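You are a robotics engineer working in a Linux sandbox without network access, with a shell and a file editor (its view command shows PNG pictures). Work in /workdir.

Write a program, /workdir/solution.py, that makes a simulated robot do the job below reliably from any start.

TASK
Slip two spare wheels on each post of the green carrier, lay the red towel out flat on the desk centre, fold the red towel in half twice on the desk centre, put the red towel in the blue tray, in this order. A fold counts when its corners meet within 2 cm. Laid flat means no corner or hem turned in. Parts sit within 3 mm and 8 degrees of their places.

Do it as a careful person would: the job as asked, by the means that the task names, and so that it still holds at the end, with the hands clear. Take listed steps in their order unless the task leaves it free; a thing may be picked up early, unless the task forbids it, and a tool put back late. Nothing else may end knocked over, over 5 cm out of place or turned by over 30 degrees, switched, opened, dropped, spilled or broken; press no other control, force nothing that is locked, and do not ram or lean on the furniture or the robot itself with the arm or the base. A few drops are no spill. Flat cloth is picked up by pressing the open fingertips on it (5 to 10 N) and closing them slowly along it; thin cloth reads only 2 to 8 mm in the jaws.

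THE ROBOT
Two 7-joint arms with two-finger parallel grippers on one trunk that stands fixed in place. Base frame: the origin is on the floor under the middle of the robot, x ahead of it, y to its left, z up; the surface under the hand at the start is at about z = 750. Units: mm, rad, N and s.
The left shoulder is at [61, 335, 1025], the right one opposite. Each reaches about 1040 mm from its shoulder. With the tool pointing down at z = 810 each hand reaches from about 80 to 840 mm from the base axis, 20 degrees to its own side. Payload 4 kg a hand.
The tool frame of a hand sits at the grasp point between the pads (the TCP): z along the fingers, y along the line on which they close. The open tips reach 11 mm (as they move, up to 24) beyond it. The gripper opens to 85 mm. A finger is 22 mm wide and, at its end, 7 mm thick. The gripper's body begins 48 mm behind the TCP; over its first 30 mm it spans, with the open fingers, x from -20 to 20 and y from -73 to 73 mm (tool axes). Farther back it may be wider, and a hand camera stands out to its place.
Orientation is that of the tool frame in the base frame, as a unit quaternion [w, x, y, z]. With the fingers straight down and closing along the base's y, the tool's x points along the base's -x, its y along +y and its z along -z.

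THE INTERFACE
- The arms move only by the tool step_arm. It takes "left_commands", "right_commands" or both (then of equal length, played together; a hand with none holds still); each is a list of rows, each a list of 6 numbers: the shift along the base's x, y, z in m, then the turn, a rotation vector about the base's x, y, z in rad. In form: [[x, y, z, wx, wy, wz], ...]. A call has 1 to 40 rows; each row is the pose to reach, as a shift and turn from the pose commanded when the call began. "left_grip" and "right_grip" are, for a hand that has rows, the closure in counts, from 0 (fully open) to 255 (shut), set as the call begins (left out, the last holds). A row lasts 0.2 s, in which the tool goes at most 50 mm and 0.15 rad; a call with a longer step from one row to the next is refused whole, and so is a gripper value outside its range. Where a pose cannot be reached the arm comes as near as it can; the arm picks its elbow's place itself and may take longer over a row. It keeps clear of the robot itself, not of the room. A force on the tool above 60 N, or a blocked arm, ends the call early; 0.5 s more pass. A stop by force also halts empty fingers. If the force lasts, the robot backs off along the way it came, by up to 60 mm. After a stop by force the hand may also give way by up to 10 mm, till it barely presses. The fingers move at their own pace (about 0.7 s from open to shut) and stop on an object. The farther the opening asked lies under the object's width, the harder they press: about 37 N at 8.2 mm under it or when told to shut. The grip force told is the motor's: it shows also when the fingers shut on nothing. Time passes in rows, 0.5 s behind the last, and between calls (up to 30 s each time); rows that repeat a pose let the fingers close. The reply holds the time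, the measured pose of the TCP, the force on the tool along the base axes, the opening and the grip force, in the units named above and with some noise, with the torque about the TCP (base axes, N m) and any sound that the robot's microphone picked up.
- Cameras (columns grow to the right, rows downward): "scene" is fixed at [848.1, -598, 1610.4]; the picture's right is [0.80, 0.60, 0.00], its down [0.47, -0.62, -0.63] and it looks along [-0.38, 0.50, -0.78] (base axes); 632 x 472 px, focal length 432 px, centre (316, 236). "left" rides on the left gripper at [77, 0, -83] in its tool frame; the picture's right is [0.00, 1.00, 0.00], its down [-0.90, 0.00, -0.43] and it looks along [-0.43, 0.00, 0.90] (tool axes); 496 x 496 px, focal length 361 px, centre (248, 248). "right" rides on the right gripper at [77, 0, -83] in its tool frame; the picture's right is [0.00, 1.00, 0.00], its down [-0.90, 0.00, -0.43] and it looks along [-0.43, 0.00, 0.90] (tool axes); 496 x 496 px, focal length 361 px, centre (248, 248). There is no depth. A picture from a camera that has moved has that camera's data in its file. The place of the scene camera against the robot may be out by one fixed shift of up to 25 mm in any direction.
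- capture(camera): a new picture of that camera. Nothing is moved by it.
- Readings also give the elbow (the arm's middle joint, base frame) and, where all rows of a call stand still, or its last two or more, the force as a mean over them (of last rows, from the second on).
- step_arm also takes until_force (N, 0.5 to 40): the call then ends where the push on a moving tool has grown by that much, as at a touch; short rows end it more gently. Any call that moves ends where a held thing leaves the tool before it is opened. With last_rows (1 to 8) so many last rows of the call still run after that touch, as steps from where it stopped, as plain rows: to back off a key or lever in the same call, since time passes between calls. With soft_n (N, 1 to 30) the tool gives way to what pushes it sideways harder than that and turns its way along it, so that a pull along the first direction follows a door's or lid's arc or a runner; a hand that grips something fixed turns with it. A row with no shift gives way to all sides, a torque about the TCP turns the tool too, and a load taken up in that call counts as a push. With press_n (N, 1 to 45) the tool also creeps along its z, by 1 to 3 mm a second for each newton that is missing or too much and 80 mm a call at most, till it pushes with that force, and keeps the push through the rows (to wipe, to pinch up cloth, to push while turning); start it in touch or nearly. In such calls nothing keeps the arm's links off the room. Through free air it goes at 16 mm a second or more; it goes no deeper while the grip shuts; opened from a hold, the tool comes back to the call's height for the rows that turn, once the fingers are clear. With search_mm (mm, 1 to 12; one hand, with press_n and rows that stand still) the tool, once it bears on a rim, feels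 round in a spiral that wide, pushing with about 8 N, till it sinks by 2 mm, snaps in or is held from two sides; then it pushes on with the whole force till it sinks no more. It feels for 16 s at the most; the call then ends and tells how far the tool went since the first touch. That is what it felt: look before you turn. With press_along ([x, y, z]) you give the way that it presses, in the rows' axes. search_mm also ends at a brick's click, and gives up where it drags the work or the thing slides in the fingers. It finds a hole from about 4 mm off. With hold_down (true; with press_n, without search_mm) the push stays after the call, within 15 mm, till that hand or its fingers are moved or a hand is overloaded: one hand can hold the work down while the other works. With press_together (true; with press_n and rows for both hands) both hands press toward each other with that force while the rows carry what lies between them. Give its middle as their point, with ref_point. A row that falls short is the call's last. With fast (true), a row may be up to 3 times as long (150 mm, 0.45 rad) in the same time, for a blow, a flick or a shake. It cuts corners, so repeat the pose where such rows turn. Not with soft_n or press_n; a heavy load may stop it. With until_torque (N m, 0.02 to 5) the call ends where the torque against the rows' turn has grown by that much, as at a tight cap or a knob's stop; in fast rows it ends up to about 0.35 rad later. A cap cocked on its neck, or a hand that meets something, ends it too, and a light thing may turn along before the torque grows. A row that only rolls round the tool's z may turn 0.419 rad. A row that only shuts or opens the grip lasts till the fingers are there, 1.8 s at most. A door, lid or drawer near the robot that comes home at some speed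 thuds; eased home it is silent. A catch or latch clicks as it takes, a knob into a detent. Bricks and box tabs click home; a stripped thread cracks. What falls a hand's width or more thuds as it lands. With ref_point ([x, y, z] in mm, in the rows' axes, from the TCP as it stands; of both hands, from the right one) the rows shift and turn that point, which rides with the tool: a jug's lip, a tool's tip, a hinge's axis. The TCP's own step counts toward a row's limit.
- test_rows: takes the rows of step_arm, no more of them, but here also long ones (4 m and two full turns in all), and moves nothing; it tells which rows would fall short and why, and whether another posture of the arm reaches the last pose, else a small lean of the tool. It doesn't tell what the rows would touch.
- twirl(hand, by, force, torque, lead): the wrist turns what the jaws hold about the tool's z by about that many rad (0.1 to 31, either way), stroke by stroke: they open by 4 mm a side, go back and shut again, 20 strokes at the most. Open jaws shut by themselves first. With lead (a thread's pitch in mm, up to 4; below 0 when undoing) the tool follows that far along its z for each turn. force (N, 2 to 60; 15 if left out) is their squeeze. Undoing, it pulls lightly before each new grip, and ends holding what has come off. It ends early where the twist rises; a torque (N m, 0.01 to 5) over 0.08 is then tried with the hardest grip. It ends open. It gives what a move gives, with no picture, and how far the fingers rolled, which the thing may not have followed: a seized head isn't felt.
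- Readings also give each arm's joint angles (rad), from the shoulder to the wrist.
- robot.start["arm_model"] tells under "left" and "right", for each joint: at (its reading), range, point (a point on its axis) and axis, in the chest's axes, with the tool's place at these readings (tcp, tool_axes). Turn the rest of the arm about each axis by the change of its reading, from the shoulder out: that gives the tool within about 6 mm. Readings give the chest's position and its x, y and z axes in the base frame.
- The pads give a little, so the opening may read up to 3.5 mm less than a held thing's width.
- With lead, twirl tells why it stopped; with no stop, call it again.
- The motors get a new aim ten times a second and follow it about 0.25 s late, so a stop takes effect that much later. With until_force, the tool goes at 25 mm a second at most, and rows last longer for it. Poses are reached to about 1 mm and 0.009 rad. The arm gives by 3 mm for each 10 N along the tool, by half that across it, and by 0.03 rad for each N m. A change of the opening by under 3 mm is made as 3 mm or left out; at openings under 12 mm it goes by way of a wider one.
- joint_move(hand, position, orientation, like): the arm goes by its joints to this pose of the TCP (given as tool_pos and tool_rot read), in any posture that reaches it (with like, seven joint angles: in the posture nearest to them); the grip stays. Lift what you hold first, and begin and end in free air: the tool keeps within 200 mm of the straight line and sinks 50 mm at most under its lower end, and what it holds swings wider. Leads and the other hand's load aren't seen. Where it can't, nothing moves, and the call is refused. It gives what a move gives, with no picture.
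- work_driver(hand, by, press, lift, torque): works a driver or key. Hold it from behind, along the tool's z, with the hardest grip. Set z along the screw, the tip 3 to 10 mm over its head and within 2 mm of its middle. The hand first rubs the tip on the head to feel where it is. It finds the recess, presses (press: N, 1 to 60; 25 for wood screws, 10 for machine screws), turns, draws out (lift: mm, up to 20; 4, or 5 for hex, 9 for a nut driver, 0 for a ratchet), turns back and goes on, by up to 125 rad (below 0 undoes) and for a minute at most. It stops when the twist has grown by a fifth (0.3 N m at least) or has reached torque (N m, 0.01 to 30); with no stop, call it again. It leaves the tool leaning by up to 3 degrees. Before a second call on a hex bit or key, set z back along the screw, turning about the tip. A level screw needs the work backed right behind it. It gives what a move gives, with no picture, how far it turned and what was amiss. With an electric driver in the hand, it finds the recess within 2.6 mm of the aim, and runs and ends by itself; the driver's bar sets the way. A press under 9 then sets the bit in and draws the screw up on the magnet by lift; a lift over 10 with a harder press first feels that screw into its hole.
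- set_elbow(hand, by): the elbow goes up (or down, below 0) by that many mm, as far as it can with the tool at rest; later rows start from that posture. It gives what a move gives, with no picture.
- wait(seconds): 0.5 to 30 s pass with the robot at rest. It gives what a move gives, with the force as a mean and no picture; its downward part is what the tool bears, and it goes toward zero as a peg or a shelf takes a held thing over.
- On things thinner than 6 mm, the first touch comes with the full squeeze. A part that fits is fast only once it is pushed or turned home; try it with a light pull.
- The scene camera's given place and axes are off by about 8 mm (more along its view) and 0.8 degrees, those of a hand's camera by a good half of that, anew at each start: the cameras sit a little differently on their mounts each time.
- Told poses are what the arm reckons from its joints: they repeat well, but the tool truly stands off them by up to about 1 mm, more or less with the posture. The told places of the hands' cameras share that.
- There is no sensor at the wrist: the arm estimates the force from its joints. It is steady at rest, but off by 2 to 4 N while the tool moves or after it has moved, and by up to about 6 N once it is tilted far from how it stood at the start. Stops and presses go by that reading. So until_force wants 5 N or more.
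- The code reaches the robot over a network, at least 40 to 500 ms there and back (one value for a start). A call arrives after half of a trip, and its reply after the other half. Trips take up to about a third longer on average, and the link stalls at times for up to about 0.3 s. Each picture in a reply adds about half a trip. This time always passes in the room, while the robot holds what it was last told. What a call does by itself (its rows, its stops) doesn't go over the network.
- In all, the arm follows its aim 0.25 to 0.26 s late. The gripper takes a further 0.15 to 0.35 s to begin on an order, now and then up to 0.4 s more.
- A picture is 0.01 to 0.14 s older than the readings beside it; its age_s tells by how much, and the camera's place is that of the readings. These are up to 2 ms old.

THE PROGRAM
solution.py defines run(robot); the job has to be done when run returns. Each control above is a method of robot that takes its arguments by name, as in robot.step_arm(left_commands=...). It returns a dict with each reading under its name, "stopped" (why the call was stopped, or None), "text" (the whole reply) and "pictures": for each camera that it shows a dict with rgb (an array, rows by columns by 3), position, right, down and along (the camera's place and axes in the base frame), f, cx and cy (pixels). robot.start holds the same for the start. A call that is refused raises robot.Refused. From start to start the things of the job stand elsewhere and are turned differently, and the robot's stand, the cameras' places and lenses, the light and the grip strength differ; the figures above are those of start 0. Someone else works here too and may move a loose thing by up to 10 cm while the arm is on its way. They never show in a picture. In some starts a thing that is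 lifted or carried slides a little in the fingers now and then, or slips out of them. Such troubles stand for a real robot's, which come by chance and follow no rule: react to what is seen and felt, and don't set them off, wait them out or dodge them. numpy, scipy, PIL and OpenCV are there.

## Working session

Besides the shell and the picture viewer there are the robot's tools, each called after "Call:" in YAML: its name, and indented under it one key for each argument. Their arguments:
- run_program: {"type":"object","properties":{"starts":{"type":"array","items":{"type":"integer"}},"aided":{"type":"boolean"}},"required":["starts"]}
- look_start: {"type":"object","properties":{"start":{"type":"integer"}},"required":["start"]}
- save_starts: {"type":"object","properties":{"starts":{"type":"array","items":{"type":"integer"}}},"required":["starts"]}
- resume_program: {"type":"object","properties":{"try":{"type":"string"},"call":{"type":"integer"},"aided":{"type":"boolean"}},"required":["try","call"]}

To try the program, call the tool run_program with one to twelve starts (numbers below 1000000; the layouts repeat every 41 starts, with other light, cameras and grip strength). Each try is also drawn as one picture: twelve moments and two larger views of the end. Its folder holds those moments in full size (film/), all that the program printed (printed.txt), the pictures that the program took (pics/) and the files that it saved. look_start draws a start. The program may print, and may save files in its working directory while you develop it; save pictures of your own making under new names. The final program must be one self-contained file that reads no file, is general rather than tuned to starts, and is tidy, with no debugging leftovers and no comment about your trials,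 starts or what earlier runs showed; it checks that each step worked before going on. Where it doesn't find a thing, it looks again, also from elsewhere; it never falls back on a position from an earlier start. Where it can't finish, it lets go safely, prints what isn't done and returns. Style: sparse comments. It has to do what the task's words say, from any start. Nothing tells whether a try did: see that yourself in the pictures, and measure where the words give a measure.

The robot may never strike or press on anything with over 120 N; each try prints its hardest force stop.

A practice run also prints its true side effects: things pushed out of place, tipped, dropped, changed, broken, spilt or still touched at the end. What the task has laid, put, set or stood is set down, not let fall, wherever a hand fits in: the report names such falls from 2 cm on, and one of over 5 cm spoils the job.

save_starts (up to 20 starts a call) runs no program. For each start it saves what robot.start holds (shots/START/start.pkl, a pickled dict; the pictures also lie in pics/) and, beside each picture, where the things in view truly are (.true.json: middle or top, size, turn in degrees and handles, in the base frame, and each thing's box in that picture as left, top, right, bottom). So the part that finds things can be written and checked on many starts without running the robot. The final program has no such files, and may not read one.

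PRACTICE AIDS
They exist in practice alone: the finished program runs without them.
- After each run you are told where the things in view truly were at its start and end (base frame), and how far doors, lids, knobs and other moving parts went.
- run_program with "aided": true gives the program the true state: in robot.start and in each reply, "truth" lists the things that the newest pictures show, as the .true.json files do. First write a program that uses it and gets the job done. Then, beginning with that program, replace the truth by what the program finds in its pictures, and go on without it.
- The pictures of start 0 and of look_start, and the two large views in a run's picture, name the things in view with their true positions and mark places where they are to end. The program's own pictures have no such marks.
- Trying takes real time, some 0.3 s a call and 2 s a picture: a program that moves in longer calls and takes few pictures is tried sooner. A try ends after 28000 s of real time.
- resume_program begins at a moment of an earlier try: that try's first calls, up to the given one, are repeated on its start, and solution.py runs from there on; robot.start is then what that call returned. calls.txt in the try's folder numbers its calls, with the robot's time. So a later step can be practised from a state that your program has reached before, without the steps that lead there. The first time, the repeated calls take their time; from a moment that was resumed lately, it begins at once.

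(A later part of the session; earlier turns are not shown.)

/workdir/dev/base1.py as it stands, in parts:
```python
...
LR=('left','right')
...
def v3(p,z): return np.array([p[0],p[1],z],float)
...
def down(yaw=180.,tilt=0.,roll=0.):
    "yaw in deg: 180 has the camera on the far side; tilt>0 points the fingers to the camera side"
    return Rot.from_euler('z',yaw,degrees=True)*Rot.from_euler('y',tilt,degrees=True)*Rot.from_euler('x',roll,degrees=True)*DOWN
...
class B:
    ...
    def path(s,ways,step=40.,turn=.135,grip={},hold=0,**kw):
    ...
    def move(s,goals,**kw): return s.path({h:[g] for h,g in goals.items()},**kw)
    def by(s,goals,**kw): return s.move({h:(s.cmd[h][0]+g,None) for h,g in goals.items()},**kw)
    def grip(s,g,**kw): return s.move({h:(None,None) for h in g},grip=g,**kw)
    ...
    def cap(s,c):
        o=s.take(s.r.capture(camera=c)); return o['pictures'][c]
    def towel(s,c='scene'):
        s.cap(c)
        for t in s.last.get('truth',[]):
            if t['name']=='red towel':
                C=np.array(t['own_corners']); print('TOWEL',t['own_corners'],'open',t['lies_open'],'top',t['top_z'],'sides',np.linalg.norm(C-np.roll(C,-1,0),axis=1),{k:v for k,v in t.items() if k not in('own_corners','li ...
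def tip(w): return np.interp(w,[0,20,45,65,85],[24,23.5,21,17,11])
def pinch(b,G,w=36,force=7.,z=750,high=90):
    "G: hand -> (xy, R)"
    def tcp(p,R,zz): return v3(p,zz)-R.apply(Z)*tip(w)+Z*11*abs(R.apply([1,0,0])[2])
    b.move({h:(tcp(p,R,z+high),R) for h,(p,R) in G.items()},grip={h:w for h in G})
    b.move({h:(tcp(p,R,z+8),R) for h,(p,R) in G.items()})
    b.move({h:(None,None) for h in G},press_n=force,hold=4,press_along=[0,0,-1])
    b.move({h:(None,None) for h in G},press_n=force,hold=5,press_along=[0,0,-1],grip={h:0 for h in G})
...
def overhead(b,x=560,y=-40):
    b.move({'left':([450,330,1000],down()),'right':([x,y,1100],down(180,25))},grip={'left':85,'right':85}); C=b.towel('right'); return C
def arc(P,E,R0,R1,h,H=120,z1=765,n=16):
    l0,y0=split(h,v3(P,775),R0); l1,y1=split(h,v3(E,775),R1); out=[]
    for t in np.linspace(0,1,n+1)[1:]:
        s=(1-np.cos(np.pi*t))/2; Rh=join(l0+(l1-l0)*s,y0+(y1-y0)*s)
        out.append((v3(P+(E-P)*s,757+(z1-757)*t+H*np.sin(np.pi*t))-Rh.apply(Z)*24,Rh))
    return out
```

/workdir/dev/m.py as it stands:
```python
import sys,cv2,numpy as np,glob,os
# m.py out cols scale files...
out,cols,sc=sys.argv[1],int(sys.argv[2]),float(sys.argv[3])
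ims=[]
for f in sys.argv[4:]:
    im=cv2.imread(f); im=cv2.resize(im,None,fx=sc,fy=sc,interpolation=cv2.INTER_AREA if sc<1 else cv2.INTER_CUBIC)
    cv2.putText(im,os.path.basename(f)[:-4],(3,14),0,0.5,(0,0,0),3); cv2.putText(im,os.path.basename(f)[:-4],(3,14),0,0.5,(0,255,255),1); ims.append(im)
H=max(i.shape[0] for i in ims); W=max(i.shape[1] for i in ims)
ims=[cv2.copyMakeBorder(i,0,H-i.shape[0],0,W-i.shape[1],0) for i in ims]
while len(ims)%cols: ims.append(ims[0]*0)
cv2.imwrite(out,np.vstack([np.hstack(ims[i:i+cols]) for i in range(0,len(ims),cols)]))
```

Call:
resume_program:
  try: "runs/009_start2"
  call: 31
  aided: true

```text
start 2: the program ran to its end; ended at 111 s after 32 calls; force stops 0; side effects: none; picture: runs/011_start2/film.png
truly, at the start (base frame, mm): green wheel carrier middle [679.0, -324.0, 789.0], turned -80.0 degrees; white-rimmed spare wheel middle [535.0, -349.0, 768.0], turned 3.0 degrees; white-rimmed spare wheel middle [528.0, -427.0, 768.0], turned 77.0 degrees; white-rimmed spare wheel middle [598.0, -295.0, 768.0], turned -80.0 degrees; white-rimmed spare wheel middle [612.0, -378.0, 768.0], turned -80.0 degrees; red towel middle [638.0, 28.0, 769.0], its own corners [[626.0, 72.0, 753.0], [529.0, -14.0, 759.0], [742.0, -64.0, 753.0], [630.0, 166.0, 753.0]], 29% lying open; desk centre top [665.0, -40.0, 750.0], turned -90.0 degrees; pit tray top [595.0, 316.0, 754.0], turned -91.0 degrees; small plywood board middle [605.0, -337.0, 753.0], turned -80.0 degrees
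truly, at the end (base frame, mm): green wheel carrier middle [679.0, -324.0, 789.0], turned -80.0 degrees; white-rimmed spare wheel middle [535.0, -349.0, 768.0], turned 3.0 degrees; white-rimmed spare wheel middle [528.0, -427.0, 768.0], turned 77.0 degrees; white-rimmed spare wheel middle [598.0, -295.0, 768.0], turned -80.0 degrees; white-rimmed spare wheel middle [612.0, -378.0, 768.0], turned -80.0 degrees; red towel middle [744.0, -53.0, 768.0], its own corners [[739.0, 50.0, 753.0], [731.0, -36.0, 769.0], [836.0, -157.0, 753.0], [728.0, 47.0, 753.0]], 30% lying open; desk centre top [665.0, -40.0, 750.0], turned -90.0 degrees; pit tray top [595.0, 316.0, 754.0], turned -91.0 degrees; blue tray middle [595.0, 316.0, 765.0], turned -91.0 degrees; small screwdriver middle [835.0, 314.0, 758.0], turned 7.0 degrees; 3 mm silver hex key middle [812.0, 359.0, 751.0], turned -10.0 degrees
truly, parts that move: right suspension arm turns from 0 (shut) to 22 (open) degrees: -0 at the start, -0 to -0 on the way, -0 at the end; pinion shaft turns from 0 (shut) to 360 (open) degrees: -0 at the start, -0 to -0 on the way, -0 at the end; crown gear turns from 0 (shut) to 360 (open) degrees: -0 at the start, -0 to -0 on the way, -0 at the end; tester knob turns from 0 (shut) to 135 (open) degrees: 45 at the start, 45 to 45 on the way, 45 at the end
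 [830.3, -36.3, 784.5], [-1.6, 0.7, 1.9], 33.5)
move 2s clk 75.7 err 6.1  ('r', [839.0, -37.2, 841.5], [-1.6, 1.9, -2.5], 33.1)
   SHORT ["right joints allow a turn about the tool's z of: [1.047, -5.236]"] [([0.422, 1.272, 0.009, 0.377, 0.183, 1.112, -2.047], [428.9, -170.0, 1149.0])]
move 4s clk 80.1 err 1.4  ('l', [449.1, 330.7, 1000.8], [0.8, -0.3, -0.5], 85.3) ('r', [620.4, -40.1, 1100.0], [-1.5, -1.3, -0.9], 85.3)
TOWEL [[772.0, 58.0, 768.0], [737.0, -25.0, 764.0], [848.0, -170.0, 753.0], [857.0, 98.0, 753.0]] open 0.47 top 787.0 sides [ 90.2 182.9 268.2  95.1] {'centre': [762.0, -33.0, 758.0]}
move 2s clk 84.3 err 1.2  ('r', [560.7, -329.4, 950.8], [0.0, 0.7, -0.2], 85.3)
move 2s clk 87.1 err 1.1  ('l', [717.9, 70.8, 863.8], [-0.4, 0.3, -0.4], 41.0)
move 2s clk 88.6 err 1.0  ('l', [718.3, 70.6, 782.2], [-2.0, 0.7, 1.6], 41.0)
move 4s clk 90.3 err 1.6  ('l', [718.3, 70.5, 780.2], [-1.6, 0.9, 6.0], 41.0)
move 14s clk 97.0 err 2.6  ('l', [719.4, 69.6, 782.4], [-2.7, 0.0, 7.1], 7.2)
TOWEL [[770.0, 67.0, 772.0], [737.0, -9.0, 764.0], [838.0, -162.0, 753.0], [847.0, 111.0, 753.0]] open 0.43 top 788.0 sides [ 83.2 183.7 273.1  90.7] {'centre': [759.0, -20.0, 758.0]}
move 5s clk 99.7 err 4.5  ('l', [703.7, 4.4, 872.6], [-1.6, 0.3, -1.0], 6.5)
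TOWEL [[744.0, 73.0, 753.0], [730.0, -22.0, 782.0], [841.0, -155.0, 753.0], [729.0, 58.0, 753.0]] open 0.33 top 860.0 sides [100.3 175.6 240.7  21.2] {'centre': [746.0, -37.0, 779.0]}
move 6s clk 102.3 err 2.9  ('l', [692.4, -65.1, 795.3], [-3.8, 1.4, 9.1], 6.5)
TOWEL [[733.0, 41.0, 753.0], [729.0, -44.0, 764.0], [841.0, -156.0, 753.0], [722.0, 37.0, 753.0]] open 0.29 top 797.0 sides [ 85.8 158.8 226.7  11.7] {'centre': [743.0, -59.0, 765.0]}
move 9s clk 105.5 err 9.4  ('l', [692.3, -66.5, 801.6], [-1.0, 0.5, 1.6], 32.4)
   SHORT ["left joints allow a turn about the tool's z of: [4.538, -3.316]"] [([0.48, 0.96, -0.105, 1.323, 0.065, 0.302, -0.623], [367.9, 176.0, 1267.1])]
move 3s clk 106.8 err 13.8  ('l', [691.5, -73.4, 848.2], [-0.5, -0.7, -0.9], 32.4)
   SHORT ["left joints allow a turn about the tool's z of: [4.363, -3.142]"] [([0.492, 0.897, -0.105, 1.276, 0.056, 0.417, -0.63], [352.0, 179.9, 1288.0])]
move 3s clk 110.8 err 1.2  ('l', [449.2, 330.8, 999.6], [0.9, -0.9, 0.3], 85.0) ('r', [620.3, -39.7, 1100.2], [-3.2, 0.3, -1.3], 85.3)
TOWEL [[739.0, 50.0, 753.0], [731.0, -36.0, 769.0], [836.0, -157.0, 753.0], [728.0, 47.0, 753.0]] open 0.3 top 812.0 sides [ 87.8 161.  230.8  11.4] {'centre': [744.0, -53.0, 768.0]}
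```

```bash
cd /workdir; R=$(ls -d runs/* | tail -1); head -12 $R/printed.txt | cut -c1-250; python3 dev/m.py v/a.png 4 .8 $(ls $R/pics/*.png | tail -n 12)
```

```text
TOWEL [[489.0, 117.0, 759.0], [470.0, -161.0, 753.0], [859.0, -168.0, 753.0], [875.0, 96.0, 753.0]] open 0.99 top 759.0 sides [278.7 389.1 264.5 386.6] {'centre': [675.0, -33.0, 753.0]}
move 3s clk 56.8 err 1.8  ('l', [559.0, 251.1, 901.0], [0.7, -0.8, -0.3], 85.3) ('r', [450.2, -50.3, 949.8], [-0.1, -0.4, -1.7], 84.2)
move 1s clk 58.5 err 1.0  ('r', [492.3, -22.1, 861.3], [-0.3, 0.2, 0.6], 37.4)
move 2s clk 60.0 err 0.9  ('r', [491.9, -21.8, 779.1], [-1.4, 0.5, 0.2], 37.4)
move 2s clk 61.6 err 5.1  ('r', [493.6, -21.4, 775.3], [-1.1, 0.1, 5.7], 38.2)
move 7s clk 65.0 err 1.9  ('r', [494.2, -21.1, 777.1], [0.2, 0.7, 7.3], 4.3)
TOWEL [[474.0, 111.0, 760.0], [458.0, -151.0, 753.0], [851.0, -170.0, 753.0], [864.0, 96.0, 753.0]] open 0.97 top 768.0 sides [262.6 393.5 266.3 390.4] {'centre': [663.0, -32.0, 753.0]}
move 8s clk 68.9 err 5.6  ('r', [659.7, -30.3, 909.3], [0.1, 1.2, -0.9], 4.3)
TOWEL [[616.0, 14.0, 806.0], [630.0, -15.0, 797.0], [847.0, -170.0, 753.0], [856.0, 99.0, 753.0]] open 0.58 top 900.0 sides [ 33.4 270.3 269.2 260.1] {'centre': [704.0, -33.0, 780.0]}
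move 8s clk 72.5 err 3.1  ('r', [830.5, -37.2, 784.2], [-1.3, 0.0, 0.2], 4.0)
TOWEL [[770.0, 61.0, 767.0], [742.0, -24.0, 764.0], [849.0, -171.0, 753.0], [858.0, 100.0, 753.0]] open 0.46 top 782.0 sides [ 89.5 182.2 271.1  97.3] {'centre': [765.0, -33.0, 758.0]}
move 4s clk 74.6 err 2.8  ('r', [830.3, -36.3, 784.5], [-1.6, 0.7, 1.9], 33.5)
```

View /workdir/v/a.png

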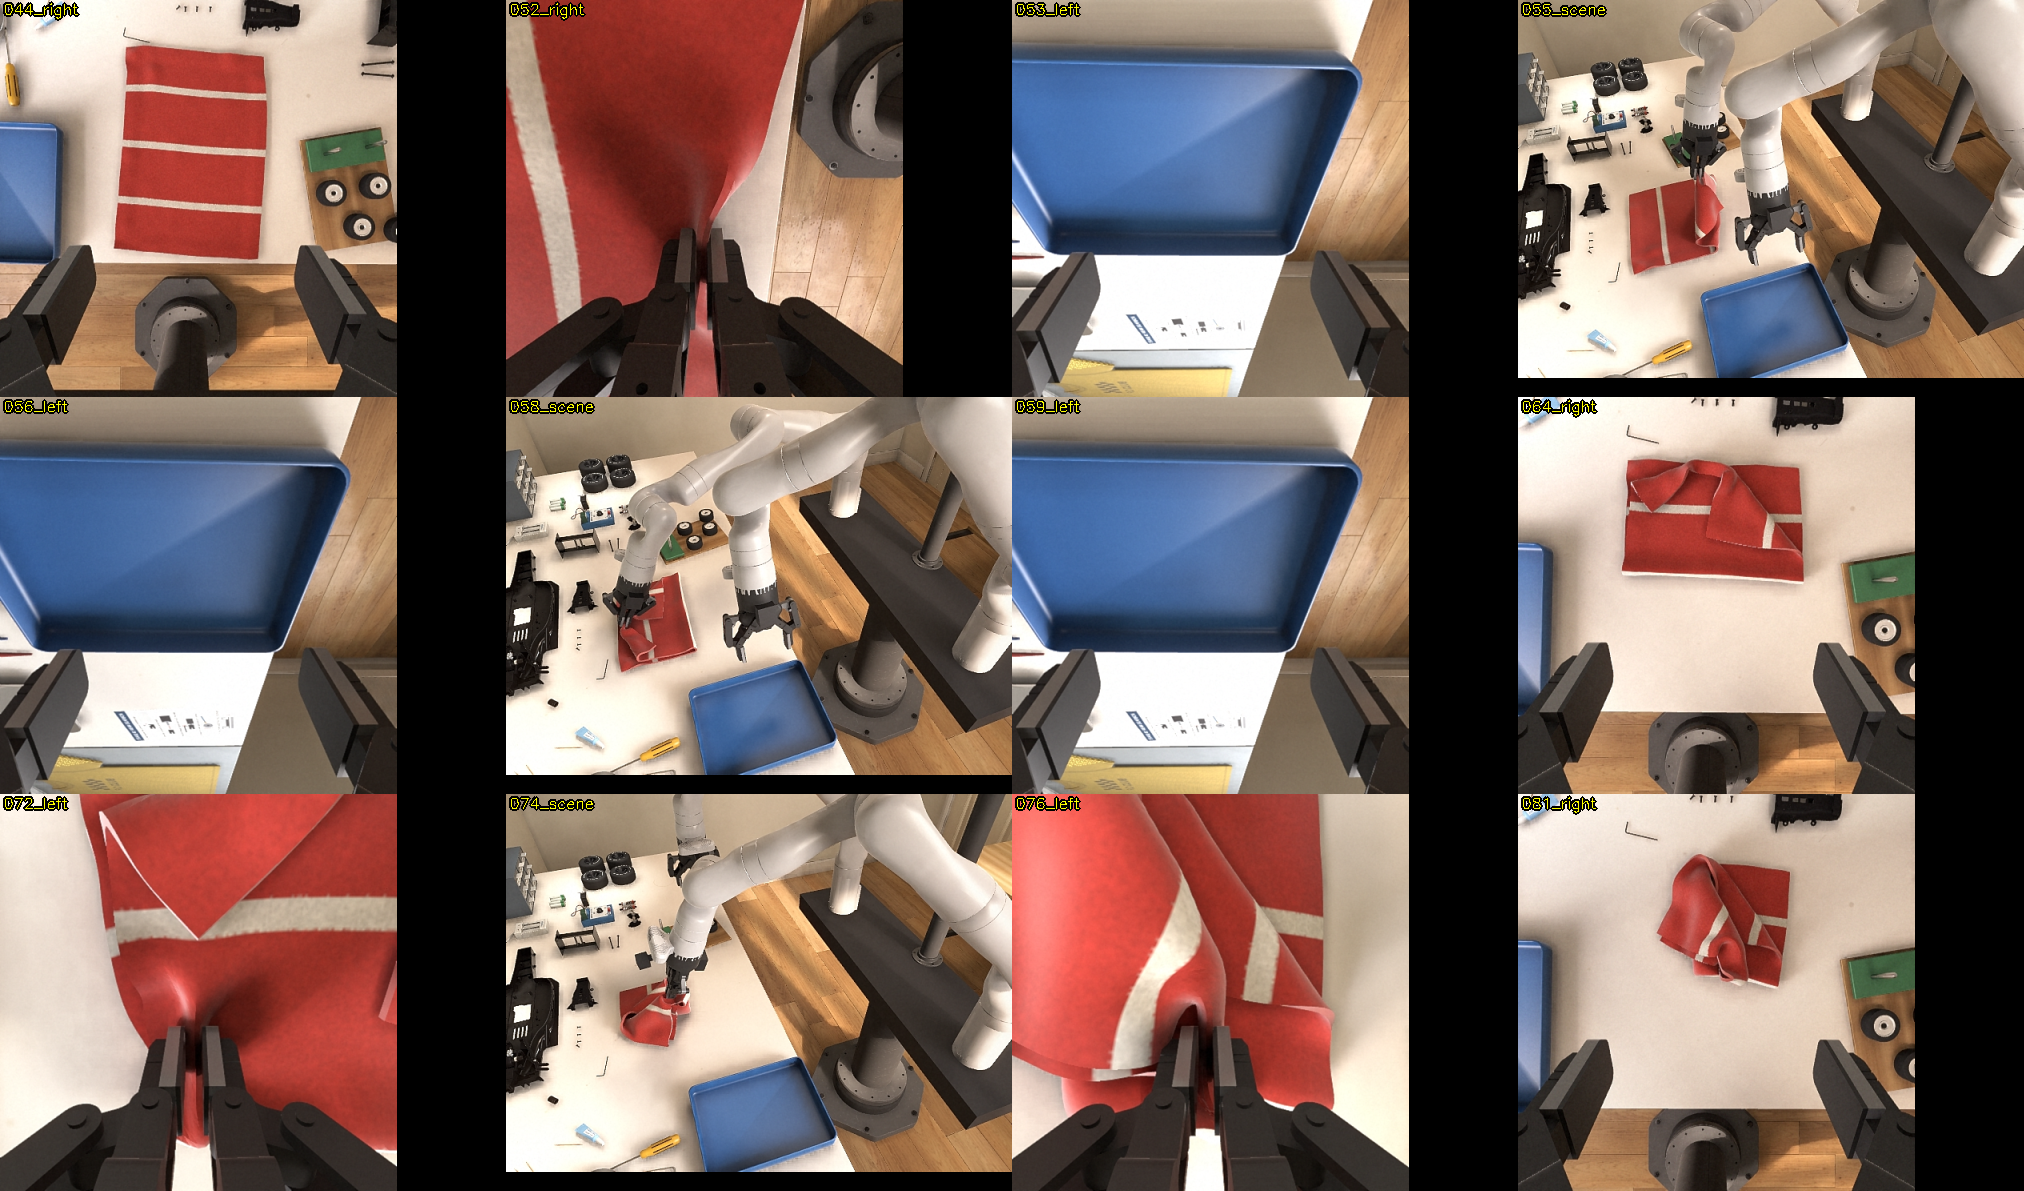

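```bash
cd /workdir; cat > dev/e4.py <<'E'
def run(robot):
    b=B(robot)
    C=b.towel('right')
    S={'left':C[0],'right':C[1]}; sg={'left':1,'right':-1}
    R={'left':down(270),'right':down(90)}
    b.move({'left':([450,200,950],R['left']),'right':([450,-200,950],R['right'])})
    P={h:S[h][:2]+[14,-sg[h]*16] for h in LR}
    pinch(b,{h:(P[h],R[h]) for h in LR},w=36,high=40)
    b.towel('left'); b.cap('right')
    Q={h:np.array([360,-33+sg[h]*124]) for h in LR}
    b.path({h:[(v3(P[h],800),None),(v3(Q[h],810),None),(v3(Q[h]+[80,0],900),None),(v3(Q[h]+[250,0],880),None)] for h in LR},step=30)
    C=b.towel('left'); b.cap('right')
    T={'left':C[3],'right':C[2]}
    E={h:T[h][:2]+[-20,-sg[h]*14] for h in LR}
    b.path({h:[(v3(E[h]-[30,0],820),None),(v3(E[h],788),None)] for h in LR},step=25); b.towel('left'); b.cap('right')
    b.grip({'left':24,'right':24}); b.towel('left')
    b.by({h:[0,0,60] for h in LR})
    C=overhead(b,520)
    # second fold, left to right
    x1=(C[0][0]+C[3][0])/2; y1=(C[0][1]+C[3][1])/2; x2=(C[1][0]+C[2][0])/2; y2=(C[1][1]+C[2][1])/2
    R={'left':down(180,30),'right':down(180,5)}
    P={'left':np.array([x1-170,y1-12+5]),'right':np.array([x1-16,y1-12])}
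    E={'left':np.array([x2-170,y2+20]),'right':np.array([x2-16,y2+20])}
    pinch(b,{h:(P[h],R[h]) for h in LR},w=44,high=60)
    b.towel('left'); b.cap('right'); b.cap('scene')
    A={h:arc(P[h],E[h],R[h],R[h],h,H=90,z1=775) for h in LR}
    b.path({h:A[h][:10] for h in LR},step=30); b.towel('left'); b.cap('right'); b.cap('scene')
    b.path({h:A[h][10:] for h in LR},step=30); b.towel('right'); b.cap('scene')
    b.grip({'left':30,'right':30})
    b.by({h:[0,0,60] for h in LR})
    C=overhead(b,520)
E
cat dev/base1.py dev/e4.py > solution.py
```

```text
(no output)
```

Call:
resume_program:
  try: "runs/009_start2"
  call: 31
  aided: true

```text
start 2: the program ran to its end; ended at 104 s after 37 calls; force stops 0; side effects: none; picture: runs/012_start2/film.png
truly, at the start (base frame, mm): green wheel carrier middle [679.0, -324.0, 789.0], turned -80.0 degrees; white-rimmed spare wheel middle [535.0, -349.0, 768.0], turned 3.0 degrees; white-rimmed spare wheel middle [528.0, -427.0, 768.0], turned 77.0 degrees; white-rimmed spare wheel middle [598.0, -295.0, 768.0], turned -80.0 degrees; white-rimmed spare wheel middle [612.0, -378.0, 768.0], turned -80.0 degrees; red towel middle [638.0, 28.0, 769.0], its own corners [[626.0, 72.0, 753.0], [529.0, -14.0, 759.0], [742.0, -64.0, 753.0], [630.0, 166.0, 753.0]], 29% lying open; desk centre top [665.0, -40.0, 750.0], turned -90.0 degrees; pit tray top [595.0, 316.0, 754.0], turned -91.0 degrees; small plywood board middle [605.0, -337.0, 753.0], turned -80.0 degrees
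truly, at the end (base frame, mm): green wheel carrier middle [679.0, -324.0, 789.0], turned -80.0 degrees; white-rimmed spare wheel middle [535.0, -349.0, 768.0], turned 3.0 degrees; white-rimmed spare wheel middle [528.0, -427.0, 768.0], turned 77.0 degrees; white-rimmed spare wheel middle [598.0, -295.0, 768.0], turned -80.0 degrees; white-rimmed spare wheel middle [612.0, -378.0, 768.0], turned -80.0 degrees; red towel middle [617.0, -99.0, 763.0], its own corners [[712.0, -192.0, 768.0], [722.0, -159.0, 759.0], [717.0, -158.0, 753.0], [602.0, 18.0, 753.0]], 31% lying open; desk centre top [665.0, -40.0, 750.0], turned -90.0 degrees; pit tray top [595.0, 316.0, 754.0], turned -91.0 degrees; blue tray middle [595.0, 316.0, 765.0], turned -91.0 degrees; small screwdriver middle [835.0, 314.0, 758.0], turned 7.0 degrees; 3 mm silver hex key middle [812.0, 359.0, 751.0], turned -10.0 degrees
truly, parts that move: right suspension arm turns from 0 (shut) to 22 (open) degrees: -0 at the start, -0 to -0 on the way, -0 at the end; crown gear turns from 0 (shut) to 360 (open) degrees: -0 at the start, -0 to -0 on the way, -0 at the end; pinion shaft turns from 0 (shut) to 360 (open) degrees: -0 at the start, -0 to -0 on the way, -0 at the end
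 joint 4 at its end (1 is at the shoulder); short by 21.0 mm and 0.017 rad)', "left joints allow a turn about the tool's z of: [5.411, -3.84]", "right joints allow a turn about the tool's z of: [2.443, -3.665]"] [([0.995, 0.766, 0.525, 2.061, 0.717, -0.054, -1.398], [226.0, 87.1, 1325.9]), ([0.606, 1.449, -0.276, 0.033, 0.33, 1.576, -0.607], [406.0, -96.9, 1078.0])]
move 4s clk 87.4 err 15.7  ('l', [532.0, 99.5, 778.3], [-0.9, 0.2, 5.5], 43.9) ('r', [688.6, 89.5, 783.6], [-0.4, -0.6, -0.8], 43.6)
move 11s clk 90.7 err 3.2  ('l', [532.5, 97.6, 779.9], [-2.2, 0.0, 7.7], 4.0) ('r', [689.5, 90.5, 780.7], [-3.4, -0.9, 6.8], 4.0)
TOWEL [[712.0, 94.0, 758.0], [716.0, -152.0, 764.0], [712.0, -150.0, 753.0], [711.0, 127.0, 754.0]] open 0.5 top 775.0 sides [246.1  11.9 277.   33.3] {'centre': [622.0, -17.0, 756.0]}
move 6s clk 92.6 err 187.9  ('l', [529.4, 99.0, 793.2], [0.3, 0.4, 0.9], 3.2) ('r', [689.3, 90.7, 783.3], [-2.5, 0.0, 0.1], 4.0)
   SHORT ['right hand out of reach, approached as far as the arm can: row 1 (row 1: joint 4 at its end (1 is at the shoulder); short by 10.0 mm and 0.017 rad)', "left joints allow a turn about the tool's z of: [6.283, -5.411]", "right joints allow a turn about the tool's z of: [2.443, -3.665]"] [([0.965, 0.724, 0.476, 2.053, 0.723, 0.007, -1.389], [225.1, 102.1, 1338.0]), ([0.606, 1.466, -0.262, 0.045, 0.318, 1.552, -0.621], [407.0, -96.0, 1070.9])]
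TOWEL [[712.0, 93.0, 761.0], [716.0, -151.0, 764.0], [712.0, -150.0, 753.0], [708.0, 126.0, 753.0]] open 0.5 top 778.0 sides [244.1  11.7 276.   34.2] {'centre': [622.0, -17.0, 756.0]}
move 18s clk 96.8 err 2.2  ('l', [533.4, -149.6, 796.4], [0.3, 0.7, 1.5], 3.2) ('r', [697.1, -148.7, 798.9], [-3.8, 0.3, 0.3], 4.0)
TOWEL [[719.0, -146.0, 775.0], [725.0, -156.0, 759.0], [720.0, -155.0, 753.0], [598.0, 12.0, 753.0]] open 0.28 top 792.0 sides [ 19.8   7.9 206.8 200.2] {'centre': [617.0, -100.0, 763.0]}
move 6s clk 98.8 err 1.3  ('l', [532.4, -148.5, 795.2], [-2.3, 0.1, 1.1], 32.4) ('r', [697.1, -147.8, 798.5], [-1.2, 1.0, 0.2], 33.1)
move 4s clk 100.1 err 1.0  ('l', [532.9, -148.5, 855.7], [-2.4, -0.3, 0.1], 32.4) ('r', [697.8, -147.7, 859.1], [-0.7, 1.0, -0.5], 33.1)
move 3s clk 103.4 err 1.8  ('l', [450.3, 329.0, 1000.2], [2.5, -0.7, -0.9], 85.0) ('r', [520.3, -41.8, 1099.8], [-1.4, 0.3, -1.5], 85.0)
TOWEL [[712.0, -192.0, 768.0], [722.0, -159.0, 759.0], [717.0, -158.0, 753.0], [602.0, 18.0, 753.0]] open 0.31 top 793.0 sides [ 35.6   7.9 210.2 237.5] {'centre': [617.0, -99.0, 763.0]}
```

```bash
cd /workdir; R=$(ls -d runs/* | tail -1); head -18 $R/printed.txt | cut -c1-250; python3 dev/m.py v/a.png 5 .75 $(ls $R/pics/*.png | tail -n 17)
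```

```text
TOWEL [[489.0, 117.0, 759.0], [470.0, -161.0, 753.0], [859.0, -168.0, 753.0], [875.0, 96.0, 753.0]] open 0.99 top 759.0 sides [278.7 389.1 264.5 386.6] {'centre': [675.0, -33.0, 753.0]}
move 3s clk 56.7 err 1.4  ('l', [448.8, 200.0, 950.8], [0.6, -0.6, -1.4], 85.3) ('r', [450.5, -200.4, 949.4], [-0.1, -0.1, -1.3], 84.2)
move 1s clk 58.6 err 1.6  ('l', [501.7, 101.9, 811.9], [-0.7, -0.3, 0.0], 37.1) ('r', [484.6, -145.2, 810.7], [-0.2, 1.1, -0.6], 37.1)
move 1s clk 59.6 err 1.1  ('l', [502.4, 101.3, 780.8], [0.1, 0.4, 1.1], 37.1) ('r', [484.3, -144.7, 779.5], [-1.1, 0.3, 0.9], 37.1)
move 3s clk 61.3 err 4.5  ('l', [502.8, 101.8, 775.8], [-0.9, 1.6, 5.1], 37.1) ('r', [485.3, -144.7, 775.6], [-2.0, 1.0, 5.8], 37.1)
move 8s clk 64.6 err 2.3  ('l', [503.9, 101.1, 777.2], [1.4, 1.8, 7.0], 4.3) ('r', [486.8, -144.6, 777.3], [-0.6, -0.2, 7.1], 4.3)
TOWEL [[503.0, 106.0, 770.0], [485.0, -161.0, 753.0], [847.0, -179.0, 753.0], [866.0, 91.0, 753.0]] open 0.95 top 770.0 sides [268.1 362.4 270.7 363.7] {'centre': [664.0, -35.0, 753.0]}
move 12s clk 69.2 err 5.4  ('l', [608.1, 91.4, 875.0], [-1.6, -0.3, -0.4], 4.3) ('r', [608.2, -157.9, 875.5], [-0.5, 0.8, -0.3], 4.3)
TOWEL [[607.0, 96.0, 869.0], [607.0, -174.0, 852.0], [711.0, -165.0, 753.0], [711.0, 106.0, 753.0]] open 0.5 top 869.0 sides [270.5 143.9 271.  156.1] {'centre': [604.0, -34.0, 776.0]}
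move 7s clk 71.8 err 4.6  ('l', [689.6, 92.7, 783.7], [-0.5, -0.4, 1.4], 4.3) ('r', [687.9, -151.6, 784.6], [-1.2, -1.3, 1.7], 4.3)
TOWEL [[688.0, 98.0, 777.0], [687.0, -168.0, 760.0], [719.0, -166.0, 753.0], [720.0, 108.0, 754.0]] open 0.5 top 777.0 sides [266.5  32.8 274.   40.7] {'centre': [627.0, -33.0, 756.0]}
move 5s clk 73.7 err 5.3  ('l', [689.2, 92.7, 783.8], [-0.5, 0.0, 0.8], 28.4) ('r', [688.5, -151.8, 783.4], [-0.5, -1.4, -0.1], 28.4)
TOWEL [[700.0, 104.0, 775.0], [698.0, -167.0, 782.0], [710.0, -167.0, 753.0], [710.0, 108.0, 754.0]] open 0.51 top 782.0 sides [271.1  31.4 275.   23.6] {'centre': [622.0, -34.0, 756.0]}
move 3s clk 75.8 err 5.1  ('l', [689.6, 92.5, 843.1], [0.1, 0.9, -1.0], 28.4) ('r', [689.1, -151.8, 843.4], [0.0, 0.9, -0.1], 28.4)
move 3s clk 79.6 err 4.9  ('l', [447.8, 330.0, 995.6], [0.8, -0.6, -0.8], 85.0) ('r', [517.6, -40.6, 1096.0], [-2.1, -1.0, -0.8], 84.2)
TOWEL [[711.0, 105.0, 759.0], [717.0, -168.0, 764.0], [713.0, -167.0, 753.0], [713.0, 107.0, 753.0]] open 0.52 top 767.0 sides [273.1  11.7 274.    6.6] {'centre': [623.0, -34.0, 756.0]}
move 3s clk 83.2 err 14.7  ('l', [529.4, 99.1, 828.3], [-1.7, -0.3, 0.5], 43.9) ('r', [683.5, 87.0, 839.2], [-3.3, 0.2, -0.4], 43.6)
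   SHORT ['right hand out of reach, approached as far as the arm can: row 9 (row 9: joint 4 at its end (1 is at the shoulder); short by 15.0 mm and 0.017 rad)', "left joints allow a turn about the tool's z of: [5.061, -3.665]", "right joints allow a 
```

View /workdir/v/a.png

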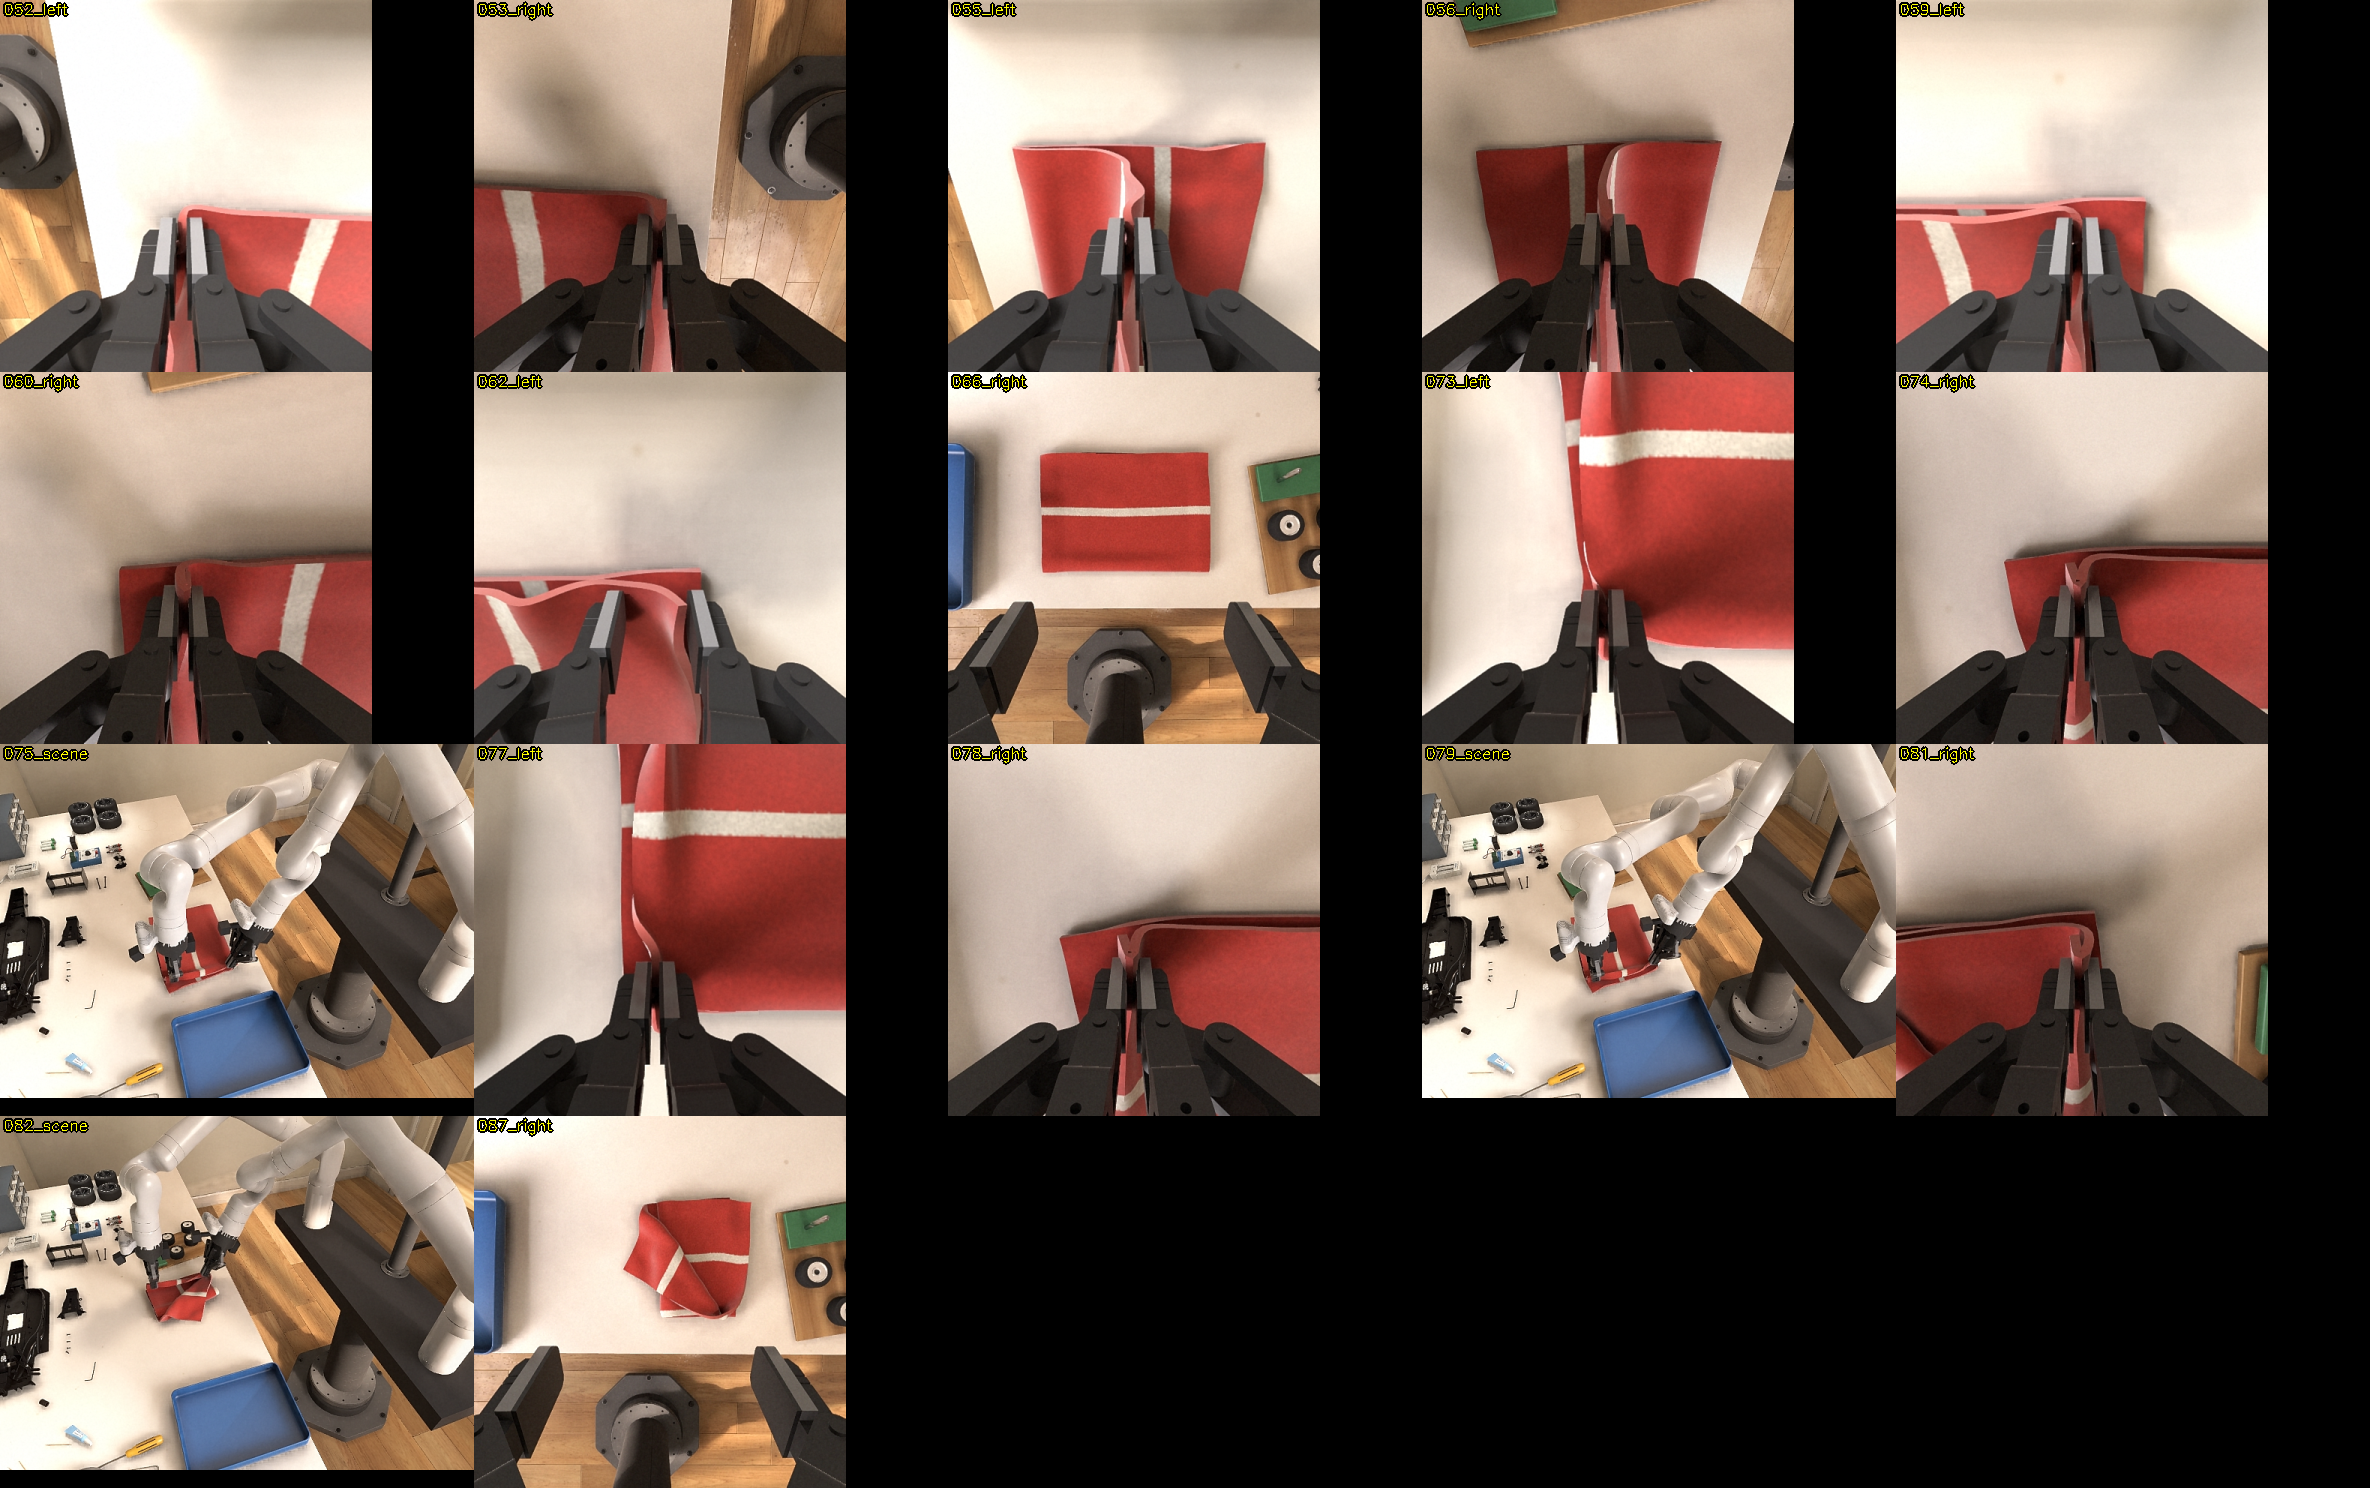

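```bash
cd /workdir; cat runs/012_start2/calls.txt | tr '\n' ';' | cut -c600-; cat >> dev/base1.py <<'E'
def pinch2(b,G,w=36,force=7.,z=750,high=50):
    def tcp(p,R,zz): return v3(p,zz)-R.apply(Z)*tip(w)+Z*(11*abs(R.apply([1,0,0])[2])+(w/2+7)*abs(R.apply([0,1,0])[2]))
    b.move({h:(tcp(p,R,z+high),R) for h,(p,R) in G.items()},grip={h:w for h in G})
    b.move({h:(tcp(p,R,z+6),R) for h,(p,R) in G.items()})
    b.move({h:(None,None) for h in G},press_n=force,hold=4,press_along=[0,0,-1])
    for h in G: b.cap(h)
    b.move({h:(None,None) for h in G},press_n=force,hold=5,press_along=[0,0,-1],grip={h:0 for h in G})
E
cat > dev/e5.py <<'E'
def run(robot):
    b=B(robot)
    C=b.towel('right')
    x1=(C[0][0]+C[3][0])/2; y1=(C[0][1]+C[3][1])/2; x2=(C[1][0]+C[2][0])/2; y2=(C[1][1]+C[2][1])/2
    R={'left':down(180,38,-12),'right':down(180,15,-12)}
    print([R[h].apply(Z) for h in LR])
    if R['left'].apply(Z)[1]>0: R={'left':down(180,38,12),'right':down(180,15,12)}
    P={'left':np.array([x1-160,y1-16]),'right':np.array([x1-16,y1-16])}
    pinch2(b,{h:(P[h],R[h]) for h in LR},w=44,high=60)
    b.towel('left'); b.cap('right')
    R1={'left':down(180,38),'right':down(180,10)}
    E={'left':np.array([x2-160,y2+25]),'right':np.array([x2-16,y2+25])}
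    A={h:arc(P[h],E[h],R[h],R1[h],h,H=90,z1=772) for h in LR}
    b.path({h:A[h][:10] for h in LR},step=30); C=b.towel('left'); b.cap('right')
    y2=(C[1][1]+C[2][1])/2
    E={'left':np.array([x2-160,y2+20]),'right':np.array([x2-16,y2+20])}
    A={h:arc(P[h],E[h],R[h],R1[h],h,H=90,z1=772) for h in LR}
    b.path({h:A[h][10:] for h in LR},step=30); b.towel('right'); b.cap('left')
    b.grip({'left':30,'right':30})
    b.by({h:[0,0,60] for h in LR})
    C=overhead(b,520)
E
cat dev/base1.py dev/e5.py > solution.py
```

```text
tep_arm;34 58.6 s step_arm;35 59.6 s step_arm;36 61.3 s step_arm;37 64.6 s step_arm;38 64.8 s capture;39 65.0 s capture;40 69.2 s step_arm;41 69.4 s capture;42 69.7 s capture;43 71.8 s step_arm;44 72.0 s capture;45 72.3 s capture;46 73.7 s step_arm;47 73.8 s capture;48 75.8 s step_arm;49 79.6 s step_arm;50 79.8 s capture;51 83.2 s step_arm;52 85.7 s step_arm;53 87.4 s step_arm;54 90.7 s step_arm;55 90.9 s capture;56 91.2 s capture;57 91.5 s capture;58 92.6 s step_arm;59 92.8 s capture;60 93.0 s capture;61 93.3 s capture;62 96.8 s step_arm;63 97.0 s capture;64 97.3 s capture;65 98.8 s step_arm;66 100.1 s step_arm;67 103.4 s step_arm;68 103.5 s capture;
```

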